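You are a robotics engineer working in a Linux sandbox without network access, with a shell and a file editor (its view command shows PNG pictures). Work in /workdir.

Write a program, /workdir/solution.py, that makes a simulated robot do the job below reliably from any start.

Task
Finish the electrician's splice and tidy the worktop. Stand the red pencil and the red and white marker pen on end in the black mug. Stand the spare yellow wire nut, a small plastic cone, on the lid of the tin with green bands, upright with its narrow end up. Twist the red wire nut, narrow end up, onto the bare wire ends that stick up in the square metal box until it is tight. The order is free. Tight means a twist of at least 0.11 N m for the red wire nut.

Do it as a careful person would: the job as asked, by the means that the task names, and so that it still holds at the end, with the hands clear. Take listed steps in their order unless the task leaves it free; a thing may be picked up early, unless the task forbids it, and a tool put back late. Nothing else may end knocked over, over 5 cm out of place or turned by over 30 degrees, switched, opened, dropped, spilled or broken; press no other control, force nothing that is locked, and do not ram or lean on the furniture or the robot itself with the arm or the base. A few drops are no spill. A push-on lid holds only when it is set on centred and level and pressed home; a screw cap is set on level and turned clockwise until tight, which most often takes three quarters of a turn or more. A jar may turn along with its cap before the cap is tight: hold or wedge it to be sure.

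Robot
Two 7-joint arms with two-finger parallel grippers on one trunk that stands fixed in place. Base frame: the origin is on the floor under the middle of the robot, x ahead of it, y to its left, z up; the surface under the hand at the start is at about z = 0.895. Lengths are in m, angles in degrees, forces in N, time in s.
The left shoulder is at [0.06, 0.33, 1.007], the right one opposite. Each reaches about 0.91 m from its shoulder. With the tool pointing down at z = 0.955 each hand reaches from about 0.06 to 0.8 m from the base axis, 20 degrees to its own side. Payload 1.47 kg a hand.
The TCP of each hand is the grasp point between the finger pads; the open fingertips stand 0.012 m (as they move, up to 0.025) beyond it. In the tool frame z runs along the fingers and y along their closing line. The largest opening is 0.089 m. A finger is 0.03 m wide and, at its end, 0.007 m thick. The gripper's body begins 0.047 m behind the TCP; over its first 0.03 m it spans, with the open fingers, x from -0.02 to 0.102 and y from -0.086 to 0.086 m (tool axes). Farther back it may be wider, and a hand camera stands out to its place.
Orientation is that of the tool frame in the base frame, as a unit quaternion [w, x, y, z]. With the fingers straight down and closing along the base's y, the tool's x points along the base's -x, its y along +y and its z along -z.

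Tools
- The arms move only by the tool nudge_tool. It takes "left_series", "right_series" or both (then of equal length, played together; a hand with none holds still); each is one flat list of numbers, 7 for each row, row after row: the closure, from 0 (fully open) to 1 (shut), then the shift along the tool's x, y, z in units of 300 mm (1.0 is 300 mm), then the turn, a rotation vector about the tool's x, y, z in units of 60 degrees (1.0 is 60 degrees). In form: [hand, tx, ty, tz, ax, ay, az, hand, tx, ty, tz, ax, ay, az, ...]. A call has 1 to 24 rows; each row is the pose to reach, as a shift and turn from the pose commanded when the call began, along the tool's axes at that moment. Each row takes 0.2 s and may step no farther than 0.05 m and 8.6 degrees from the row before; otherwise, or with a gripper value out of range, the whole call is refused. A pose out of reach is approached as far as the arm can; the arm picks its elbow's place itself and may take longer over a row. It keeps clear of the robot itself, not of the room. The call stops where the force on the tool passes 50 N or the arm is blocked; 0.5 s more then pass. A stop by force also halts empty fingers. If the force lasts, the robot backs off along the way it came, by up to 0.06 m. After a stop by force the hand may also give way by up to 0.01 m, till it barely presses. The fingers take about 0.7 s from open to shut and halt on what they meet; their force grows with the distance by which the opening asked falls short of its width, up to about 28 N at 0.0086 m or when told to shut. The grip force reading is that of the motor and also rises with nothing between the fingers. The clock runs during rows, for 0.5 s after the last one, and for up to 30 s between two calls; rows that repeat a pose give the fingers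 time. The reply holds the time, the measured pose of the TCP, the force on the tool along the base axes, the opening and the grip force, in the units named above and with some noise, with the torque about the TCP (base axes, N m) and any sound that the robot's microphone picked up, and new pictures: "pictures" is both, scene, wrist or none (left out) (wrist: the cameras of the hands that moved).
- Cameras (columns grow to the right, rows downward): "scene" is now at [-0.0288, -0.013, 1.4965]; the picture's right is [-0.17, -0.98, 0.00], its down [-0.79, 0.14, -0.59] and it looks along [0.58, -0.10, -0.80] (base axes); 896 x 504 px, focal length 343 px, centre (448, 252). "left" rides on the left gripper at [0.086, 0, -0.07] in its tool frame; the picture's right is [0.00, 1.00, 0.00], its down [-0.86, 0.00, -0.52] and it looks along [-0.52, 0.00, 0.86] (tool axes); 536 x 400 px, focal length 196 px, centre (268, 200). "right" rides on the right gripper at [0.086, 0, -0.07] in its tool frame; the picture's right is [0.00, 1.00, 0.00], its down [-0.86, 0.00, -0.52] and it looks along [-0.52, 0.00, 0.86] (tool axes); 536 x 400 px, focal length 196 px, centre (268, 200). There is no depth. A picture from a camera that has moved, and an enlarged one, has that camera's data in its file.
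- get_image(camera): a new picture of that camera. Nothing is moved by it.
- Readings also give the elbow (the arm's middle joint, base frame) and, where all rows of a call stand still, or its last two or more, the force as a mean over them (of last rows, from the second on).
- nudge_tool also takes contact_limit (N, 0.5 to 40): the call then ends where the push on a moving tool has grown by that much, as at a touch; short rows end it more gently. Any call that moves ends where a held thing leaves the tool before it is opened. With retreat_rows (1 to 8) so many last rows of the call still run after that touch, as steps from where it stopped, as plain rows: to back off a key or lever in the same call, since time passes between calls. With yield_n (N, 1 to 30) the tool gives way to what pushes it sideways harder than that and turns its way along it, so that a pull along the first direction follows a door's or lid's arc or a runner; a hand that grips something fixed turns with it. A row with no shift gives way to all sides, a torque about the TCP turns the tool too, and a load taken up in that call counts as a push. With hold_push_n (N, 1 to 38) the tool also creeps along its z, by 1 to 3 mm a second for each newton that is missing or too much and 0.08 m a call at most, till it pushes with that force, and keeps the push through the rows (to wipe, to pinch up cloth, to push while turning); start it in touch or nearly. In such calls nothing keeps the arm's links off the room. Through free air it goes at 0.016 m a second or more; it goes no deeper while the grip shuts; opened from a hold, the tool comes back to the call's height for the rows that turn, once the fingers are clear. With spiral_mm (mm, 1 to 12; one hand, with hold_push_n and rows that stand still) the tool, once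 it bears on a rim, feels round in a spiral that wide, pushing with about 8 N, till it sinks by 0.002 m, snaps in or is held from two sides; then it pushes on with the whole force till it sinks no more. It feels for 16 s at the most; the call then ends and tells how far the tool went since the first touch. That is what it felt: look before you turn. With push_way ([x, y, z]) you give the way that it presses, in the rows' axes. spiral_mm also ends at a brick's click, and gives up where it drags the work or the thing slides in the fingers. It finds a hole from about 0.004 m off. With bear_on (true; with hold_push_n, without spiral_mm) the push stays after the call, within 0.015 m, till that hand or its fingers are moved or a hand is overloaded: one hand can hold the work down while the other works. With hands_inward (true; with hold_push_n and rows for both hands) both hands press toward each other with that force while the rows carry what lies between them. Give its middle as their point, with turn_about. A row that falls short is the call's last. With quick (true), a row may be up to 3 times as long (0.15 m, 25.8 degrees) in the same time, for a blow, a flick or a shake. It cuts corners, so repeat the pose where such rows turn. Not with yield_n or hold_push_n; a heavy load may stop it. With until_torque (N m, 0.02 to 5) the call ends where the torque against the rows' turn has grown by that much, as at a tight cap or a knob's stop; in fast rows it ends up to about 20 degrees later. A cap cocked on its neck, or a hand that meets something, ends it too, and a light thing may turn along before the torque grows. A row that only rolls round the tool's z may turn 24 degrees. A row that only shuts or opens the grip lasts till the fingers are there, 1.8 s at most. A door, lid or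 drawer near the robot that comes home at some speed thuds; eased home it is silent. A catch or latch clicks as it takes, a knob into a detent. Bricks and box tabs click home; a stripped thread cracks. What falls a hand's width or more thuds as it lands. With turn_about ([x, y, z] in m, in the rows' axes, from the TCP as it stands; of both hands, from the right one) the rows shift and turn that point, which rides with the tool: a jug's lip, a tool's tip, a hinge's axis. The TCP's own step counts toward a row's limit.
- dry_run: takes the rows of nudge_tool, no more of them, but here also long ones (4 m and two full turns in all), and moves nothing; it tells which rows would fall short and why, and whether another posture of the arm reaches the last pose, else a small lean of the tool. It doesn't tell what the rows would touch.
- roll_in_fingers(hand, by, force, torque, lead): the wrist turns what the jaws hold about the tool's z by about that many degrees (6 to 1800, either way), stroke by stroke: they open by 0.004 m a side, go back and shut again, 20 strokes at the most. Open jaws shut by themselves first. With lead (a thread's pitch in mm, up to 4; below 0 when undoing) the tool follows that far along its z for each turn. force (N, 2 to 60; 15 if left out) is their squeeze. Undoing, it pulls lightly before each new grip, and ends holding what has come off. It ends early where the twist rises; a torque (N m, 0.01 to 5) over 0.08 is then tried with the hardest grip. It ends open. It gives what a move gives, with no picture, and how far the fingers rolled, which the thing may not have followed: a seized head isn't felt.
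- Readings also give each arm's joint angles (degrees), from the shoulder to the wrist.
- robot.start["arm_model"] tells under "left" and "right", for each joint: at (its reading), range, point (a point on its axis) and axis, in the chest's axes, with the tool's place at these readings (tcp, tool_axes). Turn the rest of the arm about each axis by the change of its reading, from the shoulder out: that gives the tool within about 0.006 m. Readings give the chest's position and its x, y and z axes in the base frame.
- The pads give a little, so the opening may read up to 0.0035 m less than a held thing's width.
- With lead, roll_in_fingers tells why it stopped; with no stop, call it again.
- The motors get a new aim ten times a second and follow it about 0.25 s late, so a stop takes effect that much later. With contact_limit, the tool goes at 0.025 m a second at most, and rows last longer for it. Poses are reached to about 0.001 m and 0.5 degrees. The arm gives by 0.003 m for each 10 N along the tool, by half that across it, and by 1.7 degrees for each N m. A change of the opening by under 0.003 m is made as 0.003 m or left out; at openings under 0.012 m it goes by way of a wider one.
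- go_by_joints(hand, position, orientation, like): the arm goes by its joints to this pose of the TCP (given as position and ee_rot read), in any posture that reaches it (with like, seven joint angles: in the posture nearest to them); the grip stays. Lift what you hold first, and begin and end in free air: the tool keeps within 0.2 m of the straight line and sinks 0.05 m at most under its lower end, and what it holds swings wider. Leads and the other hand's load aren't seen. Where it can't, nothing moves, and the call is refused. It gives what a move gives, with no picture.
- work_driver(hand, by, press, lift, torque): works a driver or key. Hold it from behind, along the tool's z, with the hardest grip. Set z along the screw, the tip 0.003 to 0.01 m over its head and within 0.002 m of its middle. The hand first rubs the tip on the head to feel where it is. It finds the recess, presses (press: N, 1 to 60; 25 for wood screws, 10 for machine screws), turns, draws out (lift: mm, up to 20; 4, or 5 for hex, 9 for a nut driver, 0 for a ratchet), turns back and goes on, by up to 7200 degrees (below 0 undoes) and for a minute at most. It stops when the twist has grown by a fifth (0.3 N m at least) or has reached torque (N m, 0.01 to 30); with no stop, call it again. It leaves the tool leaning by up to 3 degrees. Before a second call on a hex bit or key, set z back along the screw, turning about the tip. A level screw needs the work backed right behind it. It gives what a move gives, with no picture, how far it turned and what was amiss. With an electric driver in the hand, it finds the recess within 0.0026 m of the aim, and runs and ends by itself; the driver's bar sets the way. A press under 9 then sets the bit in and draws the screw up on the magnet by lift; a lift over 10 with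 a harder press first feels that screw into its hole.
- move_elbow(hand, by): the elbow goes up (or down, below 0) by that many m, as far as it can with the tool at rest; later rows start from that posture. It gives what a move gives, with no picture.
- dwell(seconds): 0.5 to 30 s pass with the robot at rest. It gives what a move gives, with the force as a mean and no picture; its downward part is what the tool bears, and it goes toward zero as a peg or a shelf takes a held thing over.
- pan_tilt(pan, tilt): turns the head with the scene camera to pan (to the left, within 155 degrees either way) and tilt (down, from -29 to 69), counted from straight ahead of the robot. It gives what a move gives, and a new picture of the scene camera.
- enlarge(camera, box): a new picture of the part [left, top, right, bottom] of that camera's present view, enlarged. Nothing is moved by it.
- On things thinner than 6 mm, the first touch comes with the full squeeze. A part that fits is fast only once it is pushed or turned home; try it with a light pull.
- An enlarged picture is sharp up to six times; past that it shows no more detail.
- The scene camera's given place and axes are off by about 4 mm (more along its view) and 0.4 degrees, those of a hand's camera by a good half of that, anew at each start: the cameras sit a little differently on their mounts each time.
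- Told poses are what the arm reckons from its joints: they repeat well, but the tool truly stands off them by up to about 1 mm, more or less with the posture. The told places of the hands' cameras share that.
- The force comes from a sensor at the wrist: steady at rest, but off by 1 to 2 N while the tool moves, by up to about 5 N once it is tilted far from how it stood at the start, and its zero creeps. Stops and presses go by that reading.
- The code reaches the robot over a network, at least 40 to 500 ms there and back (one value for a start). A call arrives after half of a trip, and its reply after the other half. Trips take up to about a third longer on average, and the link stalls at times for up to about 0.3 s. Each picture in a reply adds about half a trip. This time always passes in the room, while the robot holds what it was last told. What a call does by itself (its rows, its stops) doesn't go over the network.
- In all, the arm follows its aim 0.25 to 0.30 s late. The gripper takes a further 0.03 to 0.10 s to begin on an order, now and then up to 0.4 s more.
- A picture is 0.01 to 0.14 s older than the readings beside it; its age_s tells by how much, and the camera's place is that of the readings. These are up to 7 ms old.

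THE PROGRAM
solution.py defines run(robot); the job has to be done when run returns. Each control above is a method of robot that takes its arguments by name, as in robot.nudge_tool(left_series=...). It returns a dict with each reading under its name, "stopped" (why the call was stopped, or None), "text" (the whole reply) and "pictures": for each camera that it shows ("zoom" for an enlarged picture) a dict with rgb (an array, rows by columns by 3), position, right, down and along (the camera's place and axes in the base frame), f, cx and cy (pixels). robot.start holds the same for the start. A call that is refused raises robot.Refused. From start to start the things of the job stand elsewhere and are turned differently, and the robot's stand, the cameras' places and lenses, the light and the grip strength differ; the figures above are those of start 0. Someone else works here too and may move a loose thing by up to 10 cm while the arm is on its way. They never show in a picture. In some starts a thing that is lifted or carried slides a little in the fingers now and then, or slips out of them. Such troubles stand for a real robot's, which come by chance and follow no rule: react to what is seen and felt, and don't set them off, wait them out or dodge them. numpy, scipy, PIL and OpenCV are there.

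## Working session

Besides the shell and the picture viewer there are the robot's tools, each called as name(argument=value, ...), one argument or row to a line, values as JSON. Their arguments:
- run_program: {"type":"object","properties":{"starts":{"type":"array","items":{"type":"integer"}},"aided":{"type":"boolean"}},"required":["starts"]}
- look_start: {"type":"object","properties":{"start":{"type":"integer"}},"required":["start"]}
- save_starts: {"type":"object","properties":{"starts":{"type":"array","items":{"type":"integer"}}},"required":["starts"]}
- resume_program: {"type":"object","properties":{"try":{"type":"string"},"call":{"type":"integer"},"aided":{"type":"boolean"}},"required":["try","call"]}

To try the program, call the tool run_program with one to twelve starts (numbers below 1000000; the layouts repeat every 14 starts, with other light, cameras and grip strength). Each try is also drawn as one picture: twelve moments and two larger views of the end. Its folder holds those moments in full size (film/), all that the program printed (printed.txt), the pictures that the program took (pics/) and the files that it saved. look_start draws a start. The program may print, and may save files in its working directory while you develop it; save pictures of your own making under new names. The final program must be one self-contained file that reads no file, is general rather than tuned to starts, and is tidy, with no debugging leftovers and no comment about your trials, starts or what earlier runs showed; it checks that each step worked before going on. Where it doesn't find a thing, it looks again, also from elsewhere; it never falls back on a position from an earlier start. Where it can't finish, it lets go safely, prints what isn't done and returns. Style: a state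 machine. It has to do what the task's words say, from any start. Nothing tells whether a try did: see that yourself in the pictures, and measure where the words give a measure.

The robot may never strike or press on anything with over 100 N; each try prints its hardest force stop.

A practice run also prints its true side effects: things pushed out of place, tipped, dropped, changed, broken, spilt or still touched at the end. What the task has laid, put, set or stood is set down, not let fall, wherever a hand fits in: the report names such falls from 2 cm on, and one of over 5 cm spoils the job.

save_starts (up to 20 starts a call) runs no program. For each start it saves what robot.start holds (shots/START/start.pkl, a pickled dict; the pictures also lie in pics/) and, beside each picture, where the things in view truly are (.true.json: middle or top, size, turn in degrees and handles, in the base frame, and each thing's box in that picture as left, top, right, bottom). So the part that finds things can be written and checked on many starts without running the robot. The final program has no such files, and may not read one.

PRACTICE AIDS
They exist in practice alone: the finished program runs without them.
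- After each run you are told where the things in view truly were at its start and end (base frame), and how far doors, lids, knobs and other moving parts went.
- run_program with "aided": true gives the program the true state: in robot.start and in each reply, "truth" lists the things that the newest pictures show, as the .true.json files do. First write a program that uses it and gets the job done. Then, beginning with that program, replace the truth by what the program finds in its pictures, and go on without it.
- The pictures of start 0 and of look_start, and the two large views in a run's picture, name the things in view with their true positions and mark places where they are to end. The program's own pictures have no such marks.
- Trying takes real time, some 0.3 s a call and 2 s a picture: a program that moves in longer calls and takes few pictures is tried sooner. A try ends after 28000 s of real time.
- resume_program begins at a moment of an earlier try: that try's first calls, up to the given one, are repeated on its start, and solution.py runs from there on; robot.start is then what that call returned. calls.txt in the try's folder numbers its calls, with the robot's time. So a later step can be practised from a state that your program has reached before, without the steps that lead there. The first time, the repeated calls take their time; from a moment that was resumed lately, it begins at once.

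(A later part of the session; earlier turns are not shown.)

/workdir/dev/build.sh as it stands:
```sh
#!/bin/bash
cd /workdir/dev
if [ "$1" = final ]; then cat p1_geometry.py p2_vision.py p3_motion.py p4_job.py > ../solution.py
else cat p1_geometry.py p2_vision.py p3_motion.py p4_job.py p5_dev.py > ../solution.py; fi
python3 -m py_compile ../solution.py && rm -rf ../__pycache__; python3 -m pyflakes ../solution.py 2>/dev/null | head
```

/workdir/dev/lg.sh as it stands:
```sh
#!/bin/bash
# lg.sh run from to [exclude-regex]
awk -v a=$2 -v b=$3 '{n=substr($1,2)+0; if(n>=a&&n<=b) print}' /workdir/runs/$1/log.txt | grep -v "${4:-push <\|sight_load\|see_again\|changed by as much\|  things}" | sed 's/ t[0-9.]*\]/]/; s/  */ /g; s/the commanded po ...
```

View /workdir/v/v.png

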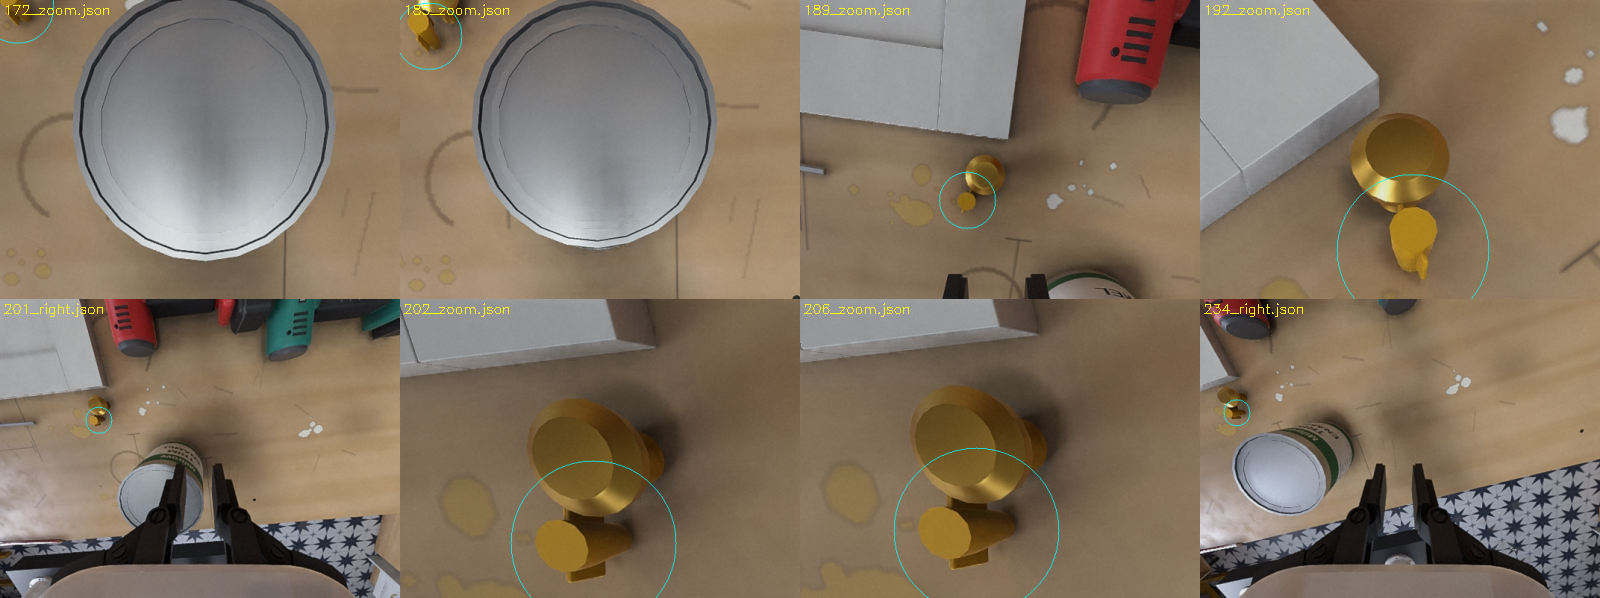

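resume_program(
  try="023_start1015",
  call=71,
)

```text
start 1015: the program ran to its end; ended at 125 s after 0 calls; force stops 1, the hardest at 50 N; side effects: wire nut is still touched; picture: runs/026_start1015/film.png
truly, at the start (base frame, m): pencil middle [0.516, -0.097, 0.899], turned -28.0 degrees; mug2 top [0.658, 0.488, 0.902], turned -100.0 degrees; marker pen middle [0.545, 0.335, 0.904], turned -2.0 degrees; yellow wire nut middle [0.466, -0.386, 0.908], turned -100.0 degrees; enamel tin middle [0.624, -0.236, 0.955], turned 59.0 degrees; junction box middle [0.509, 0.195, 0.925], turned -87.0 degrees; red wire nut middle [0.57, 0.05, 0.908], turned -180.0 degrees
truly, at the end (base frame, m): pencil middle [0.516, -0.097, 0.899], turned -28.0 degrees; mug2 top [0.658, 0.488, 0.902], turned -100.0 degrees; marker pen middle [0.545, 0.335, 0.904], turned -2.0 degrees; yellow wire nut middle [0.466, -0.386, 0.908], turned -100.0 degrees; enamel tin middle [0.624, -0.236, 0.955], turned 59.0 degrees; junction box middle [0.509, 0.194, 0.925], turned -86.0 degrees; red wire nut middle [0.509, 0.194, 0.97], turned 129.0 degrees; spare mug middle [0.655, 0.47, 0.942], turned -100.0 degrees; peninsula end upper drawer middle [0.675, 0.4, 0.764], slid to 0.0 (shut 0.0, open 0.434); flat battery middle [0.81, 0.37, 0.918], turned -160.0 degrees; drawer front middle [0.85, 0.13, 0.904], turned -90.0 degrees; long driver bit middle [0.735, -0.15, 0.898], turned -92.0 degrees; bit block middle [0.809, 0.52, 0.913], turned 180.0 degrees
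truly, parts that move: peninsula end upper drawer slides from 0 (shut) to 434 (open) mm: 0 at the start, 0 to 0 on the way, 0 at the end
stopped in row 3 (left hand): the torque grew by the amount asked; the commanded pose is now the measured one 124.9 {'left_position': [0.5091, 0.1945, 0.9869], 'left_contact_force': [-0.4, 0.2, 1.3], 'left_torque': [0.03, 0.0, -0.1], 'left_width': 0.0157}
```

resume_program(
  try="023_start1015",
  call=74,
)

```text
start 1015: the program ran to its end; ended at 129 s after 0 calls; force stops 0; side effects: wire nut is still touched; picture: runs/027_start1015/film.png
truly, at the start (base frame, m): pencil middle [0.516, -0.097, 0.899], turned -28.0 degrees; mug2 top [0.658, 0.488, 0.902], turned -100.0 degrees; marker pen middle [0.545, 0.335, 0.904], turned -2.0 degrees; yellow wire nut middle [0.466, -0.386, 0.908], turned -100.0 degrees; enamel tin middle [0.624, -0.236, 0.955], turned 59.0 degrees; junction box middle [0.509, 0.195, 0.925], turned -87.0 degrees; red wire nut middle [0.57, 0.05, 0.908], turned -180.0 degrees
truly, at the end (base frame, m): pencil middle [0.516, -0.097, 0.899], turned -28.0 degrees; mug2 top [0.658, 0.488, 0.902], turned -100.0 degrees; marker pen middle [0.545, 0.335, 0.904], turned -2.0 degrees; yellow wire nut middle [0.466, -0.386, 0.908], turned -100.0 degrees; enamel tin middle [0.624, -0.236, 0.955], turned 59.0 degrees; junction box middle [0.511, 0.195, 0.925], turned -87.0 degrees; red wire nut middle [0.51, 0.195, 0.97], turned 114.0 degrees; spare mug middle [0.655, 0.47, 0.942], turned -100.0 degrees; peninsula end upper drawer middle [0.675, 0.4, 0.764], slid to 0.0 (shut 0.0, open 0.434); flat battery middle [0.81, 0.37, 0.918], turned -160.0 degrees; drawer front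 middle [0.85, 0.13, 0.904], turned -90.0 degrees; long driver bit middle [0.735, -0.15, 0.898], turned -92.0 degrees; bit block middle [0.809, 0.52, 0.913], turned 180.0 degrees
truly, parts that move: peninsula end upper drawer slides from 0 (shut) to 434 (open) mm: 0 at the start, 0 to 0 on the way, 0 at the end
None 129.1 {'left_position': [0.5103, 0.1948, 0.9867], 'left_contact_force': [-3.9, 1.0, 12.3], 'left_torque': [0.05, 0.2, 0.17], 'left_width': 0.0154}
```

```bash
cd /workdir/dev; grep -h "stopped" ../runs/0{16,17,19,20,21,22,24}_*/log.txt | grep -v TROUBLE | sed 's/^\[[^]]*\] *//; s/row [0-9]*/row N/; s/left\|right/X/' | sort | uniq -c | sort -rn | head; W=150 ./lg.sh 024_start1015 40 80 'carried\|  things\|TRUTH'
```

```text
    205 stopped nudge_tool stopped in row N (X hand): the force on the tool changed by as much as was asked;
    128 stopped nudge_tool stopped in row N (X hand): the force on the tool changed by as much as was asked; 
     39 stopped nudge_tool stopped in row N (X hand): the torque grew by the amount asked; the commanded pose
     13 stopped nudge_tool stopped in row N (X hand): the force on the tool changed by as much as was asked
      8 stopped go_by_joints stopped (X hand): the held thing left the tool; the commanded pose is now the meas
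      7 stopped nudge_tool stopped in row N (X hand): the held thing left the tool; the commanded pose is now
      2 stopped nudge_tool stopped in row N (X hand): the held thing left the tool; the commanded pose is no
      2 stopped go_by_joints stopped (X hand): the held thing left the tool; the commanded pose is now the mea
      1 stopped nudge_tool stopped in row N (X hand): the torque grew by the amount asked; the commanded pos
      1 stopped nudge_tool stopped in row N (X hand): the force on the tool passed its limit at 66 N (the re
[41] fit <wire [0.51 0.195 0.962] ax [0. 0. 1.] s0.92 err [0.9 0. ]>
[41] see_again <wire [0.51 0.195 0.962] ax [0. 0. 1.] s0.92 err [0.9 0. ]>
[43] fit <wire [0.51 0.196 0.962] ax [0. 0. 1.] s0.92 err [0.8 0.6]>
[43] see_again <wire [0.51 0.196 0.962] ax [0. 0. 1.] s0.92 err [0.8 0.6]>
[48] stopped nudge_tool stopped in row 13 (left hand): the force on the tool changed by as much as was asked;
[48] feel True foot [0.5107 0.1955 0.9625] <pose [0.511 0.196 0.992] yaw 73 tilt -1>
[48] STATE twist red nut left q [ 20 -1 -4 114 1 67 90]
[49] push <pose [0.511 0.196 0.99 ] yaw 264 tilt 0> z 0.99 tz 0.0
[57] push <pose [0.511 0.196 0.988] yaw 264 tilt 0> z 0.9875 tz 0.01
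[65] push <pose [0.511 0.195 0.985] yaw 264 tilt 0> z 0.9854 tz 0.01
[73] stopped nudge_tool stopped in row 4 (left hand): the torque grew by the amount asked; 
[73] push <pose [0.511 0.195 0.986] yaw 49 tilt 0> z 0.9855 tz -0.11
[74] push <pose [0.512 0.195 0.985] yaw 44 tilt 0> z 0.9854 tz 0.16
[75] push <pose [0.513 0.195 0.986] yaw 38 tilt 0> z 0.9857 tz 0.18
[76] push <pose [0.513 0.195 0.986] yaw 32 tilt 0> z 0.9856 tz 0.24
[76] draw_tight True
[80] STATE check red nut left q [ 13 -2 3 109 0 72 48]
```

```bash
cd /workdir/runs; grep -H -B8 -A3 "passed its limit" 0{13,14,16,17,19,20,21,22,24}_*/log.txt | grep -v "TRUTH\|things" | cut -c1-190 | head -40; cat /workdir/solution.py | head -5
```

```text
019_start56/log.txt-[248 t329.1]    look_down <tin [ 0.634 -0.472  0.895] ax [1. 0. 0.] s0.73 err [4. 3.]>
019_start56/log.txt-[256 t340.5]    look_down <tin [ 0.63  -0.481  0.895] ax [1. 0. 0.] s0.96 err [ 0. -6.]>
019_start56/log.txt-[257 t340.5]    look_at_place None
019_start56/log.txt-[261 t345.3]    look_down <yellow nut [ 0.563 -0.404  0.901] ax [ 0.55  0.83 -0.12] s0.58 err [ 4.1 -2.8]>
019_start56/log.txt-[262 t345.3]   grasp (right, <pose [ 0.566 -0.4    0.921] yaw 236 tilt 55>, 2.3240, True)
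019_start56/log.txt-[262 t345.3] STATE approach yellow nut right q [ -8 -20   0 122   0  63   0]
019_start56/log.txt-[267 t353.4]       fit <yellow nut [ 0.558 -0.401  0.901] ax [ 0.85  0.52 -0.12] s0.73 err [-1.1  0.2]>
019_start56/log.txt-[267 t353.4]    see_again <yellow nut [ 0.558 -0.401  0.901] ax [ 0.85  0.52 -0.12] s0.73 err [-1.1  0.2]>
019_start56/log.txt:[270 t357.7]   stopped nudge_tool stopped in row 2 (right hand): the force on the tool passed its limit at 66 N (the re
019_start56/log.txt:[270 t357.7] TROUBLE the right hand was stopped: stopped in row 2 (right hand): the force on the tool passed its limit at 66 N (the readings are from after the stop); the
019_start56/log.txt-[270 t357.7] STATE recover yellow nut right q [ 16  53 -23  45 -16 124 142]
019_start56/log.txt-[271 t358.8] STATE survey yellow nut right q [ 14  56 -24  37 -17 130 138]
--
019_start56/log.txt-[351 t453.4]    look_down <tin [ 0.635 -0.473  0.895] ax [1. 0. 0.] s0.73 err [4. 4.]>
019_start56/log.txt-[359 t465.7]    look_down <tin [ 0.631 -0.482  0.895] ax [1. 0. 0.] s0.96 err [ 0. -5.]>
019_start56/log.txt-[360 t465.7]    look_at_place None
019_start56/log.txt-[364 t470.7]    look_down <yellow nut [ 0.563 -0.404  0.901] ax [ 0.52  0.84 -0.13] s0.57 err [ 4.2 -2.8]>
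019_start56/log.txt-[365 t470.7]   grasp (right, <pose [ 0.566 -0.4    0.921] yaw 238 tilt 55>, 1.6123, True)
019_start56/log.txt-[365 t470.7] STATE approach yellow nut right q [ -8 -20   0 122   0  63   0]
019_start56/log.txt-[370 t478.7]       fit <yellow nut [ 0.558 -0.401  0.901] ax [ 0.86  0.49 -0.12] s0.73 err [-1.   0.2]>
019_start56/log.txt-[370 t478.7]    see_again <yellow nut [ 0.558 -0.401  0.901] ax [ 0.86  0.49 -0.12] s0.73 err [-1.   0.2]>
019_start56/log.txt:[372 t481.6]   stopped go_by_joints stopped (right hand): the force on the tool passed its limit at 349 N (the readings a
019_start56/log.txt:[372 t481.6] TROUBLE the right arm was stopped: stopped (right hand): the force on the tool passed its limit at 349 N (the readings are from after the stop); the commande
019_start56/log.txt-[372 t481.6] STATE recover yellow nut right q [ 13  54 -18  43 -22 128 133]
019_start56/log.txt-[373 t482.9] STATE survey yellow nut right q [ 13  56 -19  35 -22 132 130]
def run(robot):
    s = robot.start
    print(s.get("stopped"), s.get("t"), {k: s.get(k) for k in ("left_position", "left_contact_force", "left_torque", "left_width")})
```

resume_program(
  try="023_start1015",
  call=47,
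)

```text
start 1015: the program ran to its end; ended at 70 s after 0 calls; force stops 1, the hardest at 50 N; side effects: wire nut is still touched; picture: runs/028_start1015/film.png
truly, at the start (base frame, m): pencil middle [0.516, -0.097, 0.899], turned -28.0 degrees; mug2 top [0.658, 0.488, 0.902], turned -100.0 degrees; marker pen middle [0.545, 0.335, 0.904], turned -2.0 degrees; yellow wire nut middle [0.466, -0.386, 0.908], turned -100.0 degrees; enamel tin middle [0.624, -0.236, 0.955], turned 59.0 degrees; junction box middle [0.509, 0.195, 0.925], turned -87.0 degrees; red wire nut middle [0.57, 0.05, 0.908], turned -180.0 degrees
truly, at the end (base frame, m): pencil middle [0.516, -0.097, 0.899], turned -28.0 degrees; mug2 top [0.658, 0.488, 0.902], turned -100.0 degrees; marker pen middle [0.545, 0.335, 0.904], turned -2.0 degrees; yellow wire nut middle [0.466, -0.386, 0.908], turned -100.0 degrees; enamel tin middle [0.624, -0.236, 0.955], turned 59.0 degrees; junction box middle [0.509, 0.195, 0.926], turned -87.0 degrees; red wire nut middle [0.509, 0.195, 0.976], turned -69.0 degrees; spare mug middle [0.655, 0.47, 0.942], turned -100.0 degrees; peninsula end upper drawer middle [0.675, 0.4, 0.764], slid to 0.0 (shut 0.0, open 0.434); flat battery middle [0.81, 0.37, 0.918], turned -160.0 degrees; drawer front middle [0.85, 0.13, 0.904], turned -90.0 degrees; long driver bit middle [0.735, -0.15, 0.898], turned -92.0 degrees; bit block middle [0.809, 0.52, 0.913], turned 180.0 degrees
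truly, parts that move: peninsula end upper drawer slides from 0 (shut) to 434 (open) mm: 0 at the start, 0 to 0 on the way, 0 at the end
stopped in row 12 (left hand): the force on the tool passed its limit at 50 N (the readings are from after the stop); the commanded pose is now the measured one 69.4 {'left_position': [0.5093, 0.1949, 0.9929], 'left_contact_force': [-0.3, -0.6, -2.6], 'left_torque': [0.12, -0.13, -0.01], 'left_width': 0.0154}
```

```bash
cd /workdir/dev && ./build.sh final && md5sum ../solution.py old/final_b.py && wc -l p*.py && cat p4_job.py
```

```text
def0ab4d01f2f96038beacae82bfcc92  ../solution.py
def0ab4d01f2f96038beacae82bfcc92  old/final_b.py
  325 p1_geometry.py
   75 p2_camera.py
  450 p2_vision.py
  367 p3_motion.py
  586 p4_job.py
   98 p5_dev.py
 1901 total


# ------------------------------------------------------------------ the job

class Job:
    """The state machine. Each state is a method that takes one step, checks it, and returns the next state.

    survey > choose > locate > approach > grip > carry > (seat > twist | set_on_tin | put_in_mug) > check > choose,
    and finish when nothing is left. A thing that must first be brought in reach or stood up goes from carry
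    to set_down. Any Trouble leads to recover.
    """

    PLACES = {"red nut": "box", "yellow nut": "tin", "marker": "mug", "pencil": "mug"}
    UNDONE = {"red nut": "the red wire nut is not tight on the wire ends",
              "yellow nut": "the yellow wire nut does not stand on the tin",
              "marker": "the marker pen does not stand in the mug",
              "pencil": "the pencil does not stand in the mug"}
    WIDTHS = {"red nut": (0.011, 0.031), "yellow nut": (0.011, 0.031),
              "marker": (0.013, 0.023), "pencil": (0.004, 0.011)}  # of the opening when the piece is held
    SLANTS = {"tin": (35, 48)}  # of the steeper and the flatter look at a thing, where they are not 0 and 30
    MOST_SETBACKS = 12  # for each thing
    STROKE = 170.0  # the turn of one stroke of the wrist
    TIGHT, ENOUGH = 0.125, 0.16  # the twists in N m that count as tight, and that are aimed at
    GUARD = 6.0  # the push that ends a move near things

    def __init__(self, robot):
        self.link = Link(robot)
        self.arms = {side: Arm(self.link, side) for side in ("left", "right")}
        self.cameras = Cameras(self.link, self.arms)
        self.things, self.leads, self.head_saw, self.seen_closely = {}, {}, {}, set()
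        self.planner = Planner(self.things, self.arms.values())
        self.overview, self.bench = None, None
        self.sent = set()  # pieces that may be in place
        self.done, self.sure = set(), set()  # pieces that were seen in place; those seen so since the last grip
        self.order, self.setbacks = list(self.PLACES), dict.fromkeys(self.PLACES, 0)
        self.piece, self.arm, self.grasp = "red nut", self.arms["left"], None
        self.detour, self.way_out = False, None
        self.failed_grips, self.shunned = [], []  # poses of the hand, and spots for a load, not to be tried again

    def run(self):
        state = self.survey
        while state:
            try:
                state = state()
            except Trouble as trouble:
                print(f"{self.piece}: {trouble}")
                self.setbacks[self.piece] += 1
                state = self.recover if self.setbacks[self.piece] < 2 * self.MOST_SETBACKS else self.give_up

    @property
    def place(self):
        return self.things[self.PLACES[self.piece]]

    # ---- states

    def survey(self):
        """Parks both arms and finds everything with the head camera; a vessel that it misses, with a hand's."""
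        for arm in self.arms.values():
            self.park(arm)
        if self.overview is None:
            self.cameras.aim_head()
        self.overview = self.cameras.pieced("scene", grid(*WORKTOP.T, [TABLE, TABLE + TIN_HEIGHT]))
        self.bench = self.bench or Area(front_edge(self.overview))
        self.planner.front = self.bench.front
        seen = []
        for name in VESSELS + PENS + NUTS:
            if name in self.done:
                continue
            self.leads[name] = leads = find(self.overview, name, self.bench, seen)
            if leads and leads[0].score > SURE:
                seen.append(leads[0])
                self.head_saw[name] = leads[0].centre - self.cameras.head_offset
                self.remember(leads[0])
                if leads[0].score > CERTAIN:
                    self.sent.discard(name)
            elif name not in VESSELS:
                self.things.pop(name, None)
        for name in VESSELS:
            if name not in self.things:
                with contextlib.suppress(Trouble):
                    self.look_for(name)
        return self.choose

    def choose(self):
        """Takes the next piece that is neither done nor given up."""
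        for name in self.order:
            if name not in self.done and self.setbacks[name] < self.MOST_SETBACKS:
                self.piece = name
                return self.locate
        return self.finish

    def locate(self):
        """Looks closely at the piece's place and at the piece."""
        piece = self.look_at_place()
        if piece is None:
            piece = self.look_for(self.piece, self.setbacks[self.piece] // 2 % 2)
        elif self.piece == "red nut":
            return self.regrip
        elif self.is_placed(piece):
            return self.tick_off
        self.choose_grasp(piece)
        return self.approach

    def approach(self):
        """Brings the open hand over the piece and sees it again from there."""
        arm, piece = self.arm, self.things[self.piece]
        self.make_way(arm)
        arm.open_to(self.grasp.opening)
        if piece.name == "red nut" and not piece.fallen:
            seen = self.sight_twice(piece, lambda yaw: hover(self.grasp.standing(piece.ends[0], yaw), 0.06))
        else:
            self.travel(arm, hover(self.grasp.pose))
            seen = self.see_again(piece)
        self.things[piece.name] = seen
        self.grasp = self.planner.grasp_like(self.grasp, seen)
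        self.travel(arm, hover(self.grasp.pose))
        self.refresh(self.cameras.past_hand(arm.side, self.cameras.whole(arm.side)), VESSELS)
        return self.grip

    def grip(self):
        """Lowers the hand round the piece, shuts it and lifts."""
        arm, grasp = self.arm, self.grasp
        self.way_out = hover(grasp.pose)
        self.failed_grips.append(grasp.pose)
        if grasp.was_upright:
            arm.move(grasp.pose, 0.0004, 0.005, contact_limit=self.GUARD)
        else:
            arm.move(hover(grasp.pose, 0.006), 0.001, 0.005, contact_limit=self.GUARD)
            if not arm.feel(-UP * 0.012) or arm.pose.miss(grasp.pose) > 0.004:
                raise Trouble("the fingertips did not come down on what it lies on")
        arm.open_to(0.0)
        if not self.holds(arm):
            arm.open_to(grasp.opening)
            raise Trouble("the fingers did not shut on it")
        arm.load, self.failed_grips = grasp, []
        self.sent.add(self.piece)
        self.sure.clear()
        del self.things[self.piece]
        self.leave()
        return self.carry

    def carry(self):
        """Chooses where the held piece goes."""
        self.check_load()
        if self.detour or self.arm.load.misses >= 2 or self.setbacks[self.piece] >= self.MOST_SETBACKS:
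            return self.set_down
        if self.place.name not in self.seen_closely and not (self.place.name == "tin" and self.confirm_place(0.02)):
            self.look_at_place()
        return {"box": self.seat, "tin": self.set_on_tin, "mug": self.put_in_mug}[self.place.name]

    def seat(self):
        """Brings the red nut over the wire ends, centres it by the hand's camera and lowers it onto them."""
        arm, wire = self.arm, Thing("wire", self.place.top - UP * WIRE_BARE / 2)
        cost, pose = self.planner.on_wire(arm, arm.load, self.STROKE)
        self.require_reach(cost)
        for within in (0.012, 0.002):
            self.travel(arm, arm.load.standing(wire.ends[1] + UP * 0.035, pose.yaw))
            self.check_load()
            wire = self.see_again(wire, within)
        self.things["box"] = self.place.shifted(level(wire.centre - self.place.centre))
        self.way_out = arm.pose
        arm.move(arm.load.standing(wire.ends[1] + UP * 0.016, pose.yaw), 0.0004, 0.005, contact_limit=self.GUARD)
        if not arm.feel(-UP * 0.03, 3.0):
            raise Trouble("the wire ends were not felt")
        return self.twist

    def regrip(self):
        """Takes hold again of a red nut that sits on the wire ends but is not yet tight."""
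        nut = self.things["red nut"]
        grasp = self.planner.grasp(nut, nut.centre, 0.0, 0.0, UP)
        self.make_way(min(self.arms.values(), key=lambda arm: self.planner.on_wire(arm, grasp, self.STROKE)[0]))
        arm = self.arm
        arm.open_to(grasp.opening)
        nut = self.sight_twice(nut, lambda yaw: hover(grasp.standing(nut.ends[0], yaw)))
        self.things["box"] = self.place.shifted(level(nut.centre - self.place.centre))
        cost, pose = self.planner.on_wire(arm, grasp, self.STROKE)
        self.require_reach(cost)
        self.poise_at(hover(pose))
        arm.move(pose, 0.0004, 0.005, contact_limit=self.GUARD)
        arm.open_to(0.0)
        return self.twist

    def twist(self):
        """Turns the red nut clockwise, stroke by stroke, until the wrist feels it tight."""
        arm, start, tight = self.arm, self.arm.pose, False
        idle = arm.read("torque")[2]
        for _ in range(7):
            if not self.holds(arm):
                raise Trouble("the fingers did not shut on it")
            turns = [(np.zeros(3), UP * angle) for angle in np.arange(10.0, self.STROKE + 1, 10.0)]
            stopped = arm.rows(turns, hold_push_n=10, until_torque=0.14)
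            if arm.load and arm.pose.position[2] < start.position[2] - 0.014:
                raise Trouble("it went past the wire ends")
            arm.load, self.things["red nut"] = None, Thing("red nut", self.place.top + UP * 0.005)
            if stopped:
                tight = self.draw_tight(idle)
            arm.open_to(0.027)
            if tight:
                break
            self.turn_back(start)
            arm.open_to(0.0)
        self.let_go()
        self.way_out = hover(arm.pose)
        if not tight:
            raise Trouble("it did not get tight")
        self.leave()
        return self.check

    def set_on_tin(self):
        """Sets the yellow nut down in the middle of the lid."""
        arm = self.arm
        cost, pose = self.planner.on_tin(arm, arm.load)
        self.require_reach(cost)
        self.poise_at(hover(pose))
        self.check_load()
        seen = self.confirm_place(0.02)
        arm.move(hover(pose, 0.012), 0.002, 0.005, contact_limit=self.GUARD)
        if not arm.feel(-UP * 0.022):
            raise Trouble("the lid was not felt")
        if not (self.confirm_place(0.025) or seen or arm.load.misses):
            raise Trouble("the tin is not seen under it")
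        self.let_go()
        self.leave()
        return self.check

    def put_in_mug(self):
        """Turns the pen upright over the mug and lowers it until it stands on the floor."""
        arm = self.arm
        cost, above, inside = self.planner.in_mug(arm, arm.load, shun=self.shunned)
        self.require_reach(cost)
        self.poise_at(above)
        self.check_load()
        seen, axis = self.confirm_place(0.015), inside.axes @ arm.load.up
        self.shunned = [inside.to_base(arm.load.foot)]
        sunk = inside.to_base(arm.load.foot)[2] - TABLE - MUG_FLOOR
        arm.move(inside.shifted(axis * (0.022 - sunk)), 0.002, 0.005, contact_limit=4.0)
        if not arm.feel(-axis * 0.042) or arm.pose.to_base(arm.load.foot)[2] > TABLE + MUG_FLOOR + 0.016:
            raise Trouble("the mug's floor was not felt")
        if not (self.confirm_place(0.02) or seen or arm.load.misses):
            raise Trouble("the mug is not seen round it")
        self.shunned = []
        self.let_go()
        self.way_out = arm.pose.shifted(UP * 0.035 - arm.pose.axes[:, 2] * 0.045)
        self.leave()
        return self.check

    def set_down(self):
        """Puts the piece down on a free spot that both hands reach, to be taken better from there."""
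        arm = self.arm
        cost, pose = self.resting_place(arm, arm.load)
        if not np.isfinite(cost):
            raise Trouble("no free spot to put it down")
        self.shunned.append(arm.load.carried(pose).centre)
        self.poise_at(hover(pose))
        arm.move(hover(pose, 0.012), 0.002, 0.005, contact_limit=self.GUARD)
        if not arm.feel(-UP * 0.022):
            raise Trouble("the table was not felt")
        self.let_go()
        self.sent.discard(self.piece)
        self.leave()
        self.setbacks[self.piece] += 1
        return self.survey

    def check(self):
        """Looks whether the piece is where it belongs."""
        piece = self.look_at_place()
        if piece is None or not self.is_placed(piece):
            raise Trouble("it is not seen in its place")
        return self.tick_off

    def tick_off(self):
        self.done.add(self.piece)
        self.sure.add(self.piece)
        return self.choose

    def recover(self):
        """Backs out of whatever the hand is in; then tries anew with what it still holds, or takes a fresh look."""
        arm = self.arm
        if arm.load and not self.holds(arm):
            arm.load = None
        if arm.load:
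            arm.load.misses += 1
        elif arm.closure > 0.9:
            arm.open_to(min(arm.width + 0.022, FULL_OPENING))
        if self.way_out is None:
            self.way_out = hover(arm.pose, 0.02)
        self.leave(np.inf)
        self.seen_closely.discard(self.PLACES[self.piece])
        return self.carry if arm.load else self.survey

    def finish(self):
        """Clears the hands away and makes sure, with the head camera or else from close by, that all still holds."""
        for arm in self.arms.values():
            self.park(arm)
        for self.piece in [name for name in self.PLACES if name in self.done - self.sure]:
            self.done.discard(self.piece)
            picture = self.cameras.close_up("scene", [self.place.centre, self.place.top + UP * 0.08], 0.05)
            places = find(picture, self.place.name, self.bench.around(self.place.centre, 0.03))
            piece = self.piece_in(picture, self.piece, places[0]) if places else None
            return self.tick_off if piece and self.is_placed(piece) else self.check
        return self.report

    def give_up(self):
        """Lowers whatever is held until it rests on something, lets go and backs off."""
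        arm = self.arm
        with contextlib.suppress(Trouble):
            if arm.load:
                arm.feel(UP * (TABLE - arm.pose.position[2]), 3.0, 0.004)
            self.let_go()
            arm.move(hover(arm.pose, 0.06))
            self.park(arm)
        return self.report

    def report(self):
        for name in self.PLACES:
            if name not in self.done:
                print(f"Not done: {self.UNDONE[name]}.")
        if len(self.done) == len(self.PLACES):
            print("The job is done.")

    # ---- moving

    def travel(self, arm, goal):
        """Takes a hand to a pose: straight if that is close by, else by a planned route."""
        self.make_way(arm)
        if not np.isfinite(self.planner.cost(arm, [goal], arm.width, self.planner.others(), load=arm.load)):
            raise Trouble(f"the {arm.side} hand has no room or reach where it is to go")
        if arm.pose.miss(goal) > 0.012:
            for joints in self.planner.route(arm, goal):
                arm.swing(joints)
        if arm.pose.miss(goal) > 0.0015:
            arm.move(goal)

    def poise_at(self, pose):
        """Takes the working hand to a pose from which it is to go in among things, and notes that as its way out."""
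        self.travel(self.arm, pose)
        self.way_out = pose

    def make_way(self, arm):
        """Makes an arm the working one, and parks the other."""
        if arm is not self.arm:
            self.park(self.arm)
            self.arm = arm

    def park(self, arm):
        if arm.pose.miss(arm.parking) > 0.02:
            for joints in self.planner.route(arm, arm.parking):
                arm.swing(joints)

    def leave(self, within=0.004):
        """Goes back out by the way that the hand came in."""
        goal, self.way_out = self.way_out, None
        self.arm.move(goal, within)

    def let_go(self):
        arm = self.arm
        arm.open_to(2 * SIZES[self.piece][1] + 0.022)
        if arm.load:
            self.things[self.piece], arm.load = arm.load.carried(arm.pose), None

    def turn_back(self, start):
        """Turns the open hand back round the nut to where its strokes begin, at the height that it has reached."""
        arm = self.arm
        position = at_height(start.position, arm.pose.position[2])
        back = (start.yaw - arm.pose.yaw + 90.0) % 360.0 - 90.0
        if back > 150:
            arm.head_for(Pose.facing(start.yaw - back / 2).shifted(position), arm.STEP)
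        arm.move(Pose.facing(start.yaw).shifted(position), 0.0005)

    def draw_tight(self, idle):
        """Turns on in small steps, pressing the box down so that it stays, and tells whether the twist is enough."""
        twists = []
        while len(twists) < 7 and sum(t > self.ENOUGH for t in twists) < 2:
            self.arm.rows([(np.zeros(3), UP * 6.0)] * 3, hold_push_n=12)
            twists.append(self.arm.read("torque")[2] - idle)
        return max(twists) > self.TIGHT

    def holds(self, arm):
        low, high = self.WIDTHS[self.piece]
        return low < arm.width < high

    # ---- planning

    def require_reach(self, cost):
        if not np.isfinite(cost):
            self.detour = True
            raise Trouble(f"the {self.arm.side} hand can't bring it to its place")

    def delivery_cost(self, arm, grasp):
        if grasp.name in PENS:
            return self.planner.in_mug(arm, grasp, step=30)[0]
        if grasp.stands and self.place.name == "tin":
            return self.planner.on_tin(arm, grasp)[0]
        return self.planner.on_wire(arm, grasp, self.STROKE)[0] if grasp.stands and grasp.was_upright else np.inf

    def choose_grasp(self, piece):
        """Picks the hand and grasp that get the piece to its place most easily, at once or by way of the table."""
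        picture = self.close_view(self.arm.side, outline(piece), 0.05).behind([widened(outline(piece))])
        options = []
        for arm in self.arms.values():
            grasps = self.planner.grasps(arm, piece)
            for grasp in grasps:
                grasp.cost += 10 * picture.shade_at("marked", grasp.footprint).mean()
                grasp.cost += 2 * sum(grasp.pose.miss(pose) < 0.02 for pose in self.failed_grips)
            for grasp in {round(g.pose.tilt): g for g in sorted(grasps, key=lambda g: -g.cost)}.values():
                options.append((grasp.cost + 1.5 * self.delivery_cost(arm, grasp), arm, grasp, False))
        if cheapest(options)[0] > 5:
            extra = 4 + self.setbacks[piece.name]
            options += [(grasp.cost + extra + 4 * (not grasp.stands) + self.resting_place(arm, grasp)[0],
                         arm, grasp, True) for _, arm, grasp, _ in options]
        cost, arm, self.grasp, self.detour = cheapest(options, (np.inf, None, None, False))
        if not np.isfinite(cost):
            self.order.sort(key=lambda name: name == piece.name)
            raise Trouble("no hand can take it where it lies; the others go first")
        self.make_way(arm)

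    def resting_place(self, arm, grasp):
        """The cost and the pose that put a held thing down on bare wood, as near the middle as may be."""
        spots = grid(np.arange(0.38, 0.66, 0.03), np.arange(-0.3, 0.31, 0.03), [TABLE])
        half = grasp.held.length / 2 + 0.025
        patches = spots[:, None] + grid(np.linspace(-half, half, 25), np.linspace(-0.04, 0.04, 11), [0.0])
        clutter = 1 - self.overview.shows(patches) + self.overview.shade_at("marked", patches)
        room = self.planner.gap(patches, self.planner.others(grasp.name))
        hand_room = self.planner.gap(spots[:, None] + UP * 0.06, self.planner.others(grasp.name, "box", *PENS, *NUTS))
        penalty = (8 * apart(spots, np.array([0.48, 0.0, 0.0])) + 60 * clutter.mean(1)
                   + 100 * np.maximum(0.0, 0.015 - room) + 20 * np.maximum(0.0, 0.13 - hand_room)
                   + sum(1.6 * (apart(spots, spot) < 0.05) for spot in self.shunned))
        options = [(self.planner.at_rest(arm, grasp, spots[i]), penalty[i]) for i in np.argsort(penalty)[:6]]
        return cheapest((cost + extra, pose) for (cost, pose), extra in options)

    # ---- looking

    def remember(self, thing):
        """Takes a rough fit for the thing's place, unless it agrees with a closer look."""
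        known = self.things.get(thing.name)
        if not (known and thing.name in self.seen_closely and apart(known.centre, thing.centre) < 0.014):
            self.things[thing.name] = thing
            self.seen_closely.discard(thing.name)

    def refresh(self, picture, names):
        """Notes where things stand now that a hand's camera happens to show well."""
        for name in names:
            known = self.things.get(name)
            if known and known.centre[2] < TABLE + 0.02 and apart(known.centre, picture.position) < 0.3:
                found = find(picture, name, self.bench.around(known.centre, 0.13), self.planner.others())
                if found and found[0].score > SURE + 0.05 and picture.shows(outline(found[0])).all():
                    self.remember(found[0])

    def spots_for(self, name):
        """Where to look for a thing: where it was seen, behind and in what hides it from the head, then all over."""
        spots = [t.centre for t in [self.things.get(name), *self.leads.get(name, [])[:3]] if t]
        vessels = [t for t in self.planner.others(name) if t.name in VESSELS]
        spots += [self.overview.hit(self.overview.project((t.centre + 3 * t.top) / 4), TABLE) for t in vessels]
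        spots += [t.centre for t in vessels if t.name == "box" and name in NUTS]
        spread = grid([0.43, 0.66], np.arange(-0.5, 0.51, 0.25), [TABLE])
        spots += list(spread[np.argsort(apart(spread, spots[0] if spots else spread[0]))])
        return [spot for i, spot in enumerate(spots) if all(apart(spot, other) > 0.04 for other in spots[:i])]

    def look_for(self, name, glance=0):
        """Finds a thing with a hand's camera and sees it from close by; each glance begins with another view."""
        steep, flat = self.SLANTS.get(name, (0, 30))
        views, (first, *rest) = [(steep, 0), (flat, 0), (flat, 1), (flat, -1)], self.spots_for(name)
        for spot, view in [(first, views[glance]), (first, views[not glance])] + [(spot, views[0]) for spot in rest]:
            for _ in range(3):
                thing = self.look_down(name, spot, *view)
                if thing is None or apart(thing.centre, spot) < 0.035:
                    break
                spot = thing.centre
            if thing:
                if name in self.head_saw and apart(thing.centre, self.head_saw[name]) < 0.018:
                    self.cameras.head_errors[name] = level(thing.centre - self.head_saw[name])
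                self.things[name] = thing
                self.seen_closely.add(name)
                return thing
        self.setbacks[self.piece] += self.MOST_SETBACKS // 3
        raise Trouble(f"the {name} is nowhere to be seen")

    def take_view(self, name, spot, slant, side):
        """Brings the handier camera to where it looks down on a spot; tells whether one can get there."""
        arms = [self.arm] if self.arm.load else self.arms.values()
        options = [(*self.planner.viewpoint(arm, spot, name, slant, side), arm) for arm in arms]
        _, pose, arm = min(options, key=lambda option: option[0] + 1.5 * (option[2] is not self.arm))
        if pose:
            self.travel(arm, pose)
        return pose is not None

    def look_down(self, name, spot, slant, side):
        """Looks down on a spot and its surroundings; the thing, if it is surely there."""
        if not self.take_view(name, spot, slant, side):
            return None
        camera = self.arm.side
        picture = self.cameras.past_hand(camera, self.cameras.whole(camera))
        self.refresh(picture, [other for other in VESSELS + PENS + NUTS if other != name])
        for enlarged in (False, True):
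            if enlarged:
                picture = self.close_view(camera, at_height(spot, TABLE), 0.13)
            leads = find_loose(picture, name, self.bench.around(spot, 0.25), self.planner.others())
            for lead in sorted(leads, key=lambda t: apart(t.centre, spot) - t.score)[:3]:
                close = self.close_view(camera, outline(lead), 0.025)
                found = find_loose(close, name, self.bench.around(lead.centre, 0.03), self.planner.others())
                if found and self.believes(found[0]):
                    return found[0]
        return None

    def believes(self, thing):
        """Whether a fit is good enough: a poorer one will do where the thing is known to be, but never for a nut."""
        if thing.name in NUTS:  # other small parts look much like one
            return thing.score > CERTAIN
        known = self.things.get(thing.name)
        return thing.score > (LIKELY if known and apart(known.centre, thing.centre) < 0.018 else SURE)

    def close_view(self, camera, points, margin):
        return self.cameras.past_hand(camera, self.cameras.close_up(camera, points, margin))

    def look_at_place(self):
        """Finds the piece's place and notes what is in or on it; the piece, if it is there."""
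        name = self.PLACES[self.piece]
        expected = {n for n in self.sent if self.PLACES[n] == name and not (self.arm.load and n == self.piece)}
        seen = {}
        for glance in range(4):
            place = self.look_for(name, glance)
            if expected:
                if name == "tin":  # only a steep view tells a standing nut from a fallen one
                    self.take_view(name, place.centre, 4 * glance, 0)
                picture = self.close_view(self.arm.side, [place.centre, place.top], 0.075)
                seen.update({n: t for n in expected - set(seen) if (t := self.piece_in(picture, n, place))})
            if expected == set(seen):
                break
        self.things.update(seen)
        return seen.get(self.piece)

    def piece_in(self, picture, name, place):
        """The fit of a piece in or on its place, or None."""
        if name in PENS:
            return find_in_mug(picture, name, place)
        if name == "red nut":
            return find_upright(picture, name, place.top - UP * WIRE_BARE, 0.012)
        return next(iter(find_on(picture, name, place)), None)

    def is_placed(self, piece):
        near = piece.name != "yellow nut" or apart(piece.centre, self.place.centre) < 0.04
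        return piece.upright and not piece.fallen and near

    def see_again(self, thing, within=0.012):
        """The thing as the working hand's camera now sees it, provided that it is still about where it was."""
        picture = self.cameras.close_up(self.arm.side, outline(thing), 0.02)
        guesses = [thing.shifted(shift) for shift in np.vstack([np.zeros(3), RING[::3] * 0.003, RING[::2] * 0.006])]
        guesses += [replace(guess, axis=-guess.axis) for guess in guesses if guess.name in NUTS]
        seen = best_fits(picture, guesses, count=2)[0]
        if seen.score < SURE - 0.05 or abs(seen.ends - thing.ends).max() > within:
            raise Trouble(f"the {thing.name} is no longer as it was seen")
        return seen

    def sight_twice(self, thing, pose_for):
        """Sees an upright thing from two opposite sides, so that the camera's own error cancels and is learnt."""
        arm, outward = self.arm, self.arm.model.outward(thing.centre)
        others = self.planner.others(self.piece, "box" if thing.centre[2] > TABLE + BOX_HEIGHT else None)
        pairs = [[pose_for(outward + twist - 180.0), pose_for(outward + twist)] for twist in (90, 60, 120, 30, 150)]
        centres = []
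        for pose in min(pairs, key=lambda pair: max(self.planner.cost(arm, pair, arm.width, others), 1.5)):
            self.travel(arm, pose)
            centres.append(self.see_again(thing).centre)
        self.cameras.hand_errors[arm.side] += (centres[1] - centres[0]) / 2 @ arm.pose.axes
        return replace(thing, centre=np.mean(centres, 0))

    def check_load(self):
        if not self.holds(self.arm):
            raise Trouble("it is no longer in the fingers")

    def confirm_place(self, within):
        """Whether the hand's or the head camera shows the piece's place where it was; Trouble if it shows elsewhere."""
        place, elsewhere = self.place, []
        for camera in (self.arm.side, "scene"):
            picture = self.close_view(camera, [place.centre, place.top], place.radius + 0.11)
            found = find(picture, place.name, self.bench.around(place.centre, 0.13), self.planner.others())
            if any(apart(t.centre, place.centre) < within and self.believes(t) for t in found):
                return True
            elsewhere += [t for t in found if t.score > SURE]
        if elsewhere:
            self.remember(max(elsewhere, key=lambda t: t.score))
            raise Trouble(f"the {place.name} has been moved")
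        return False


def run(robot):
    Job(robot).run()
```

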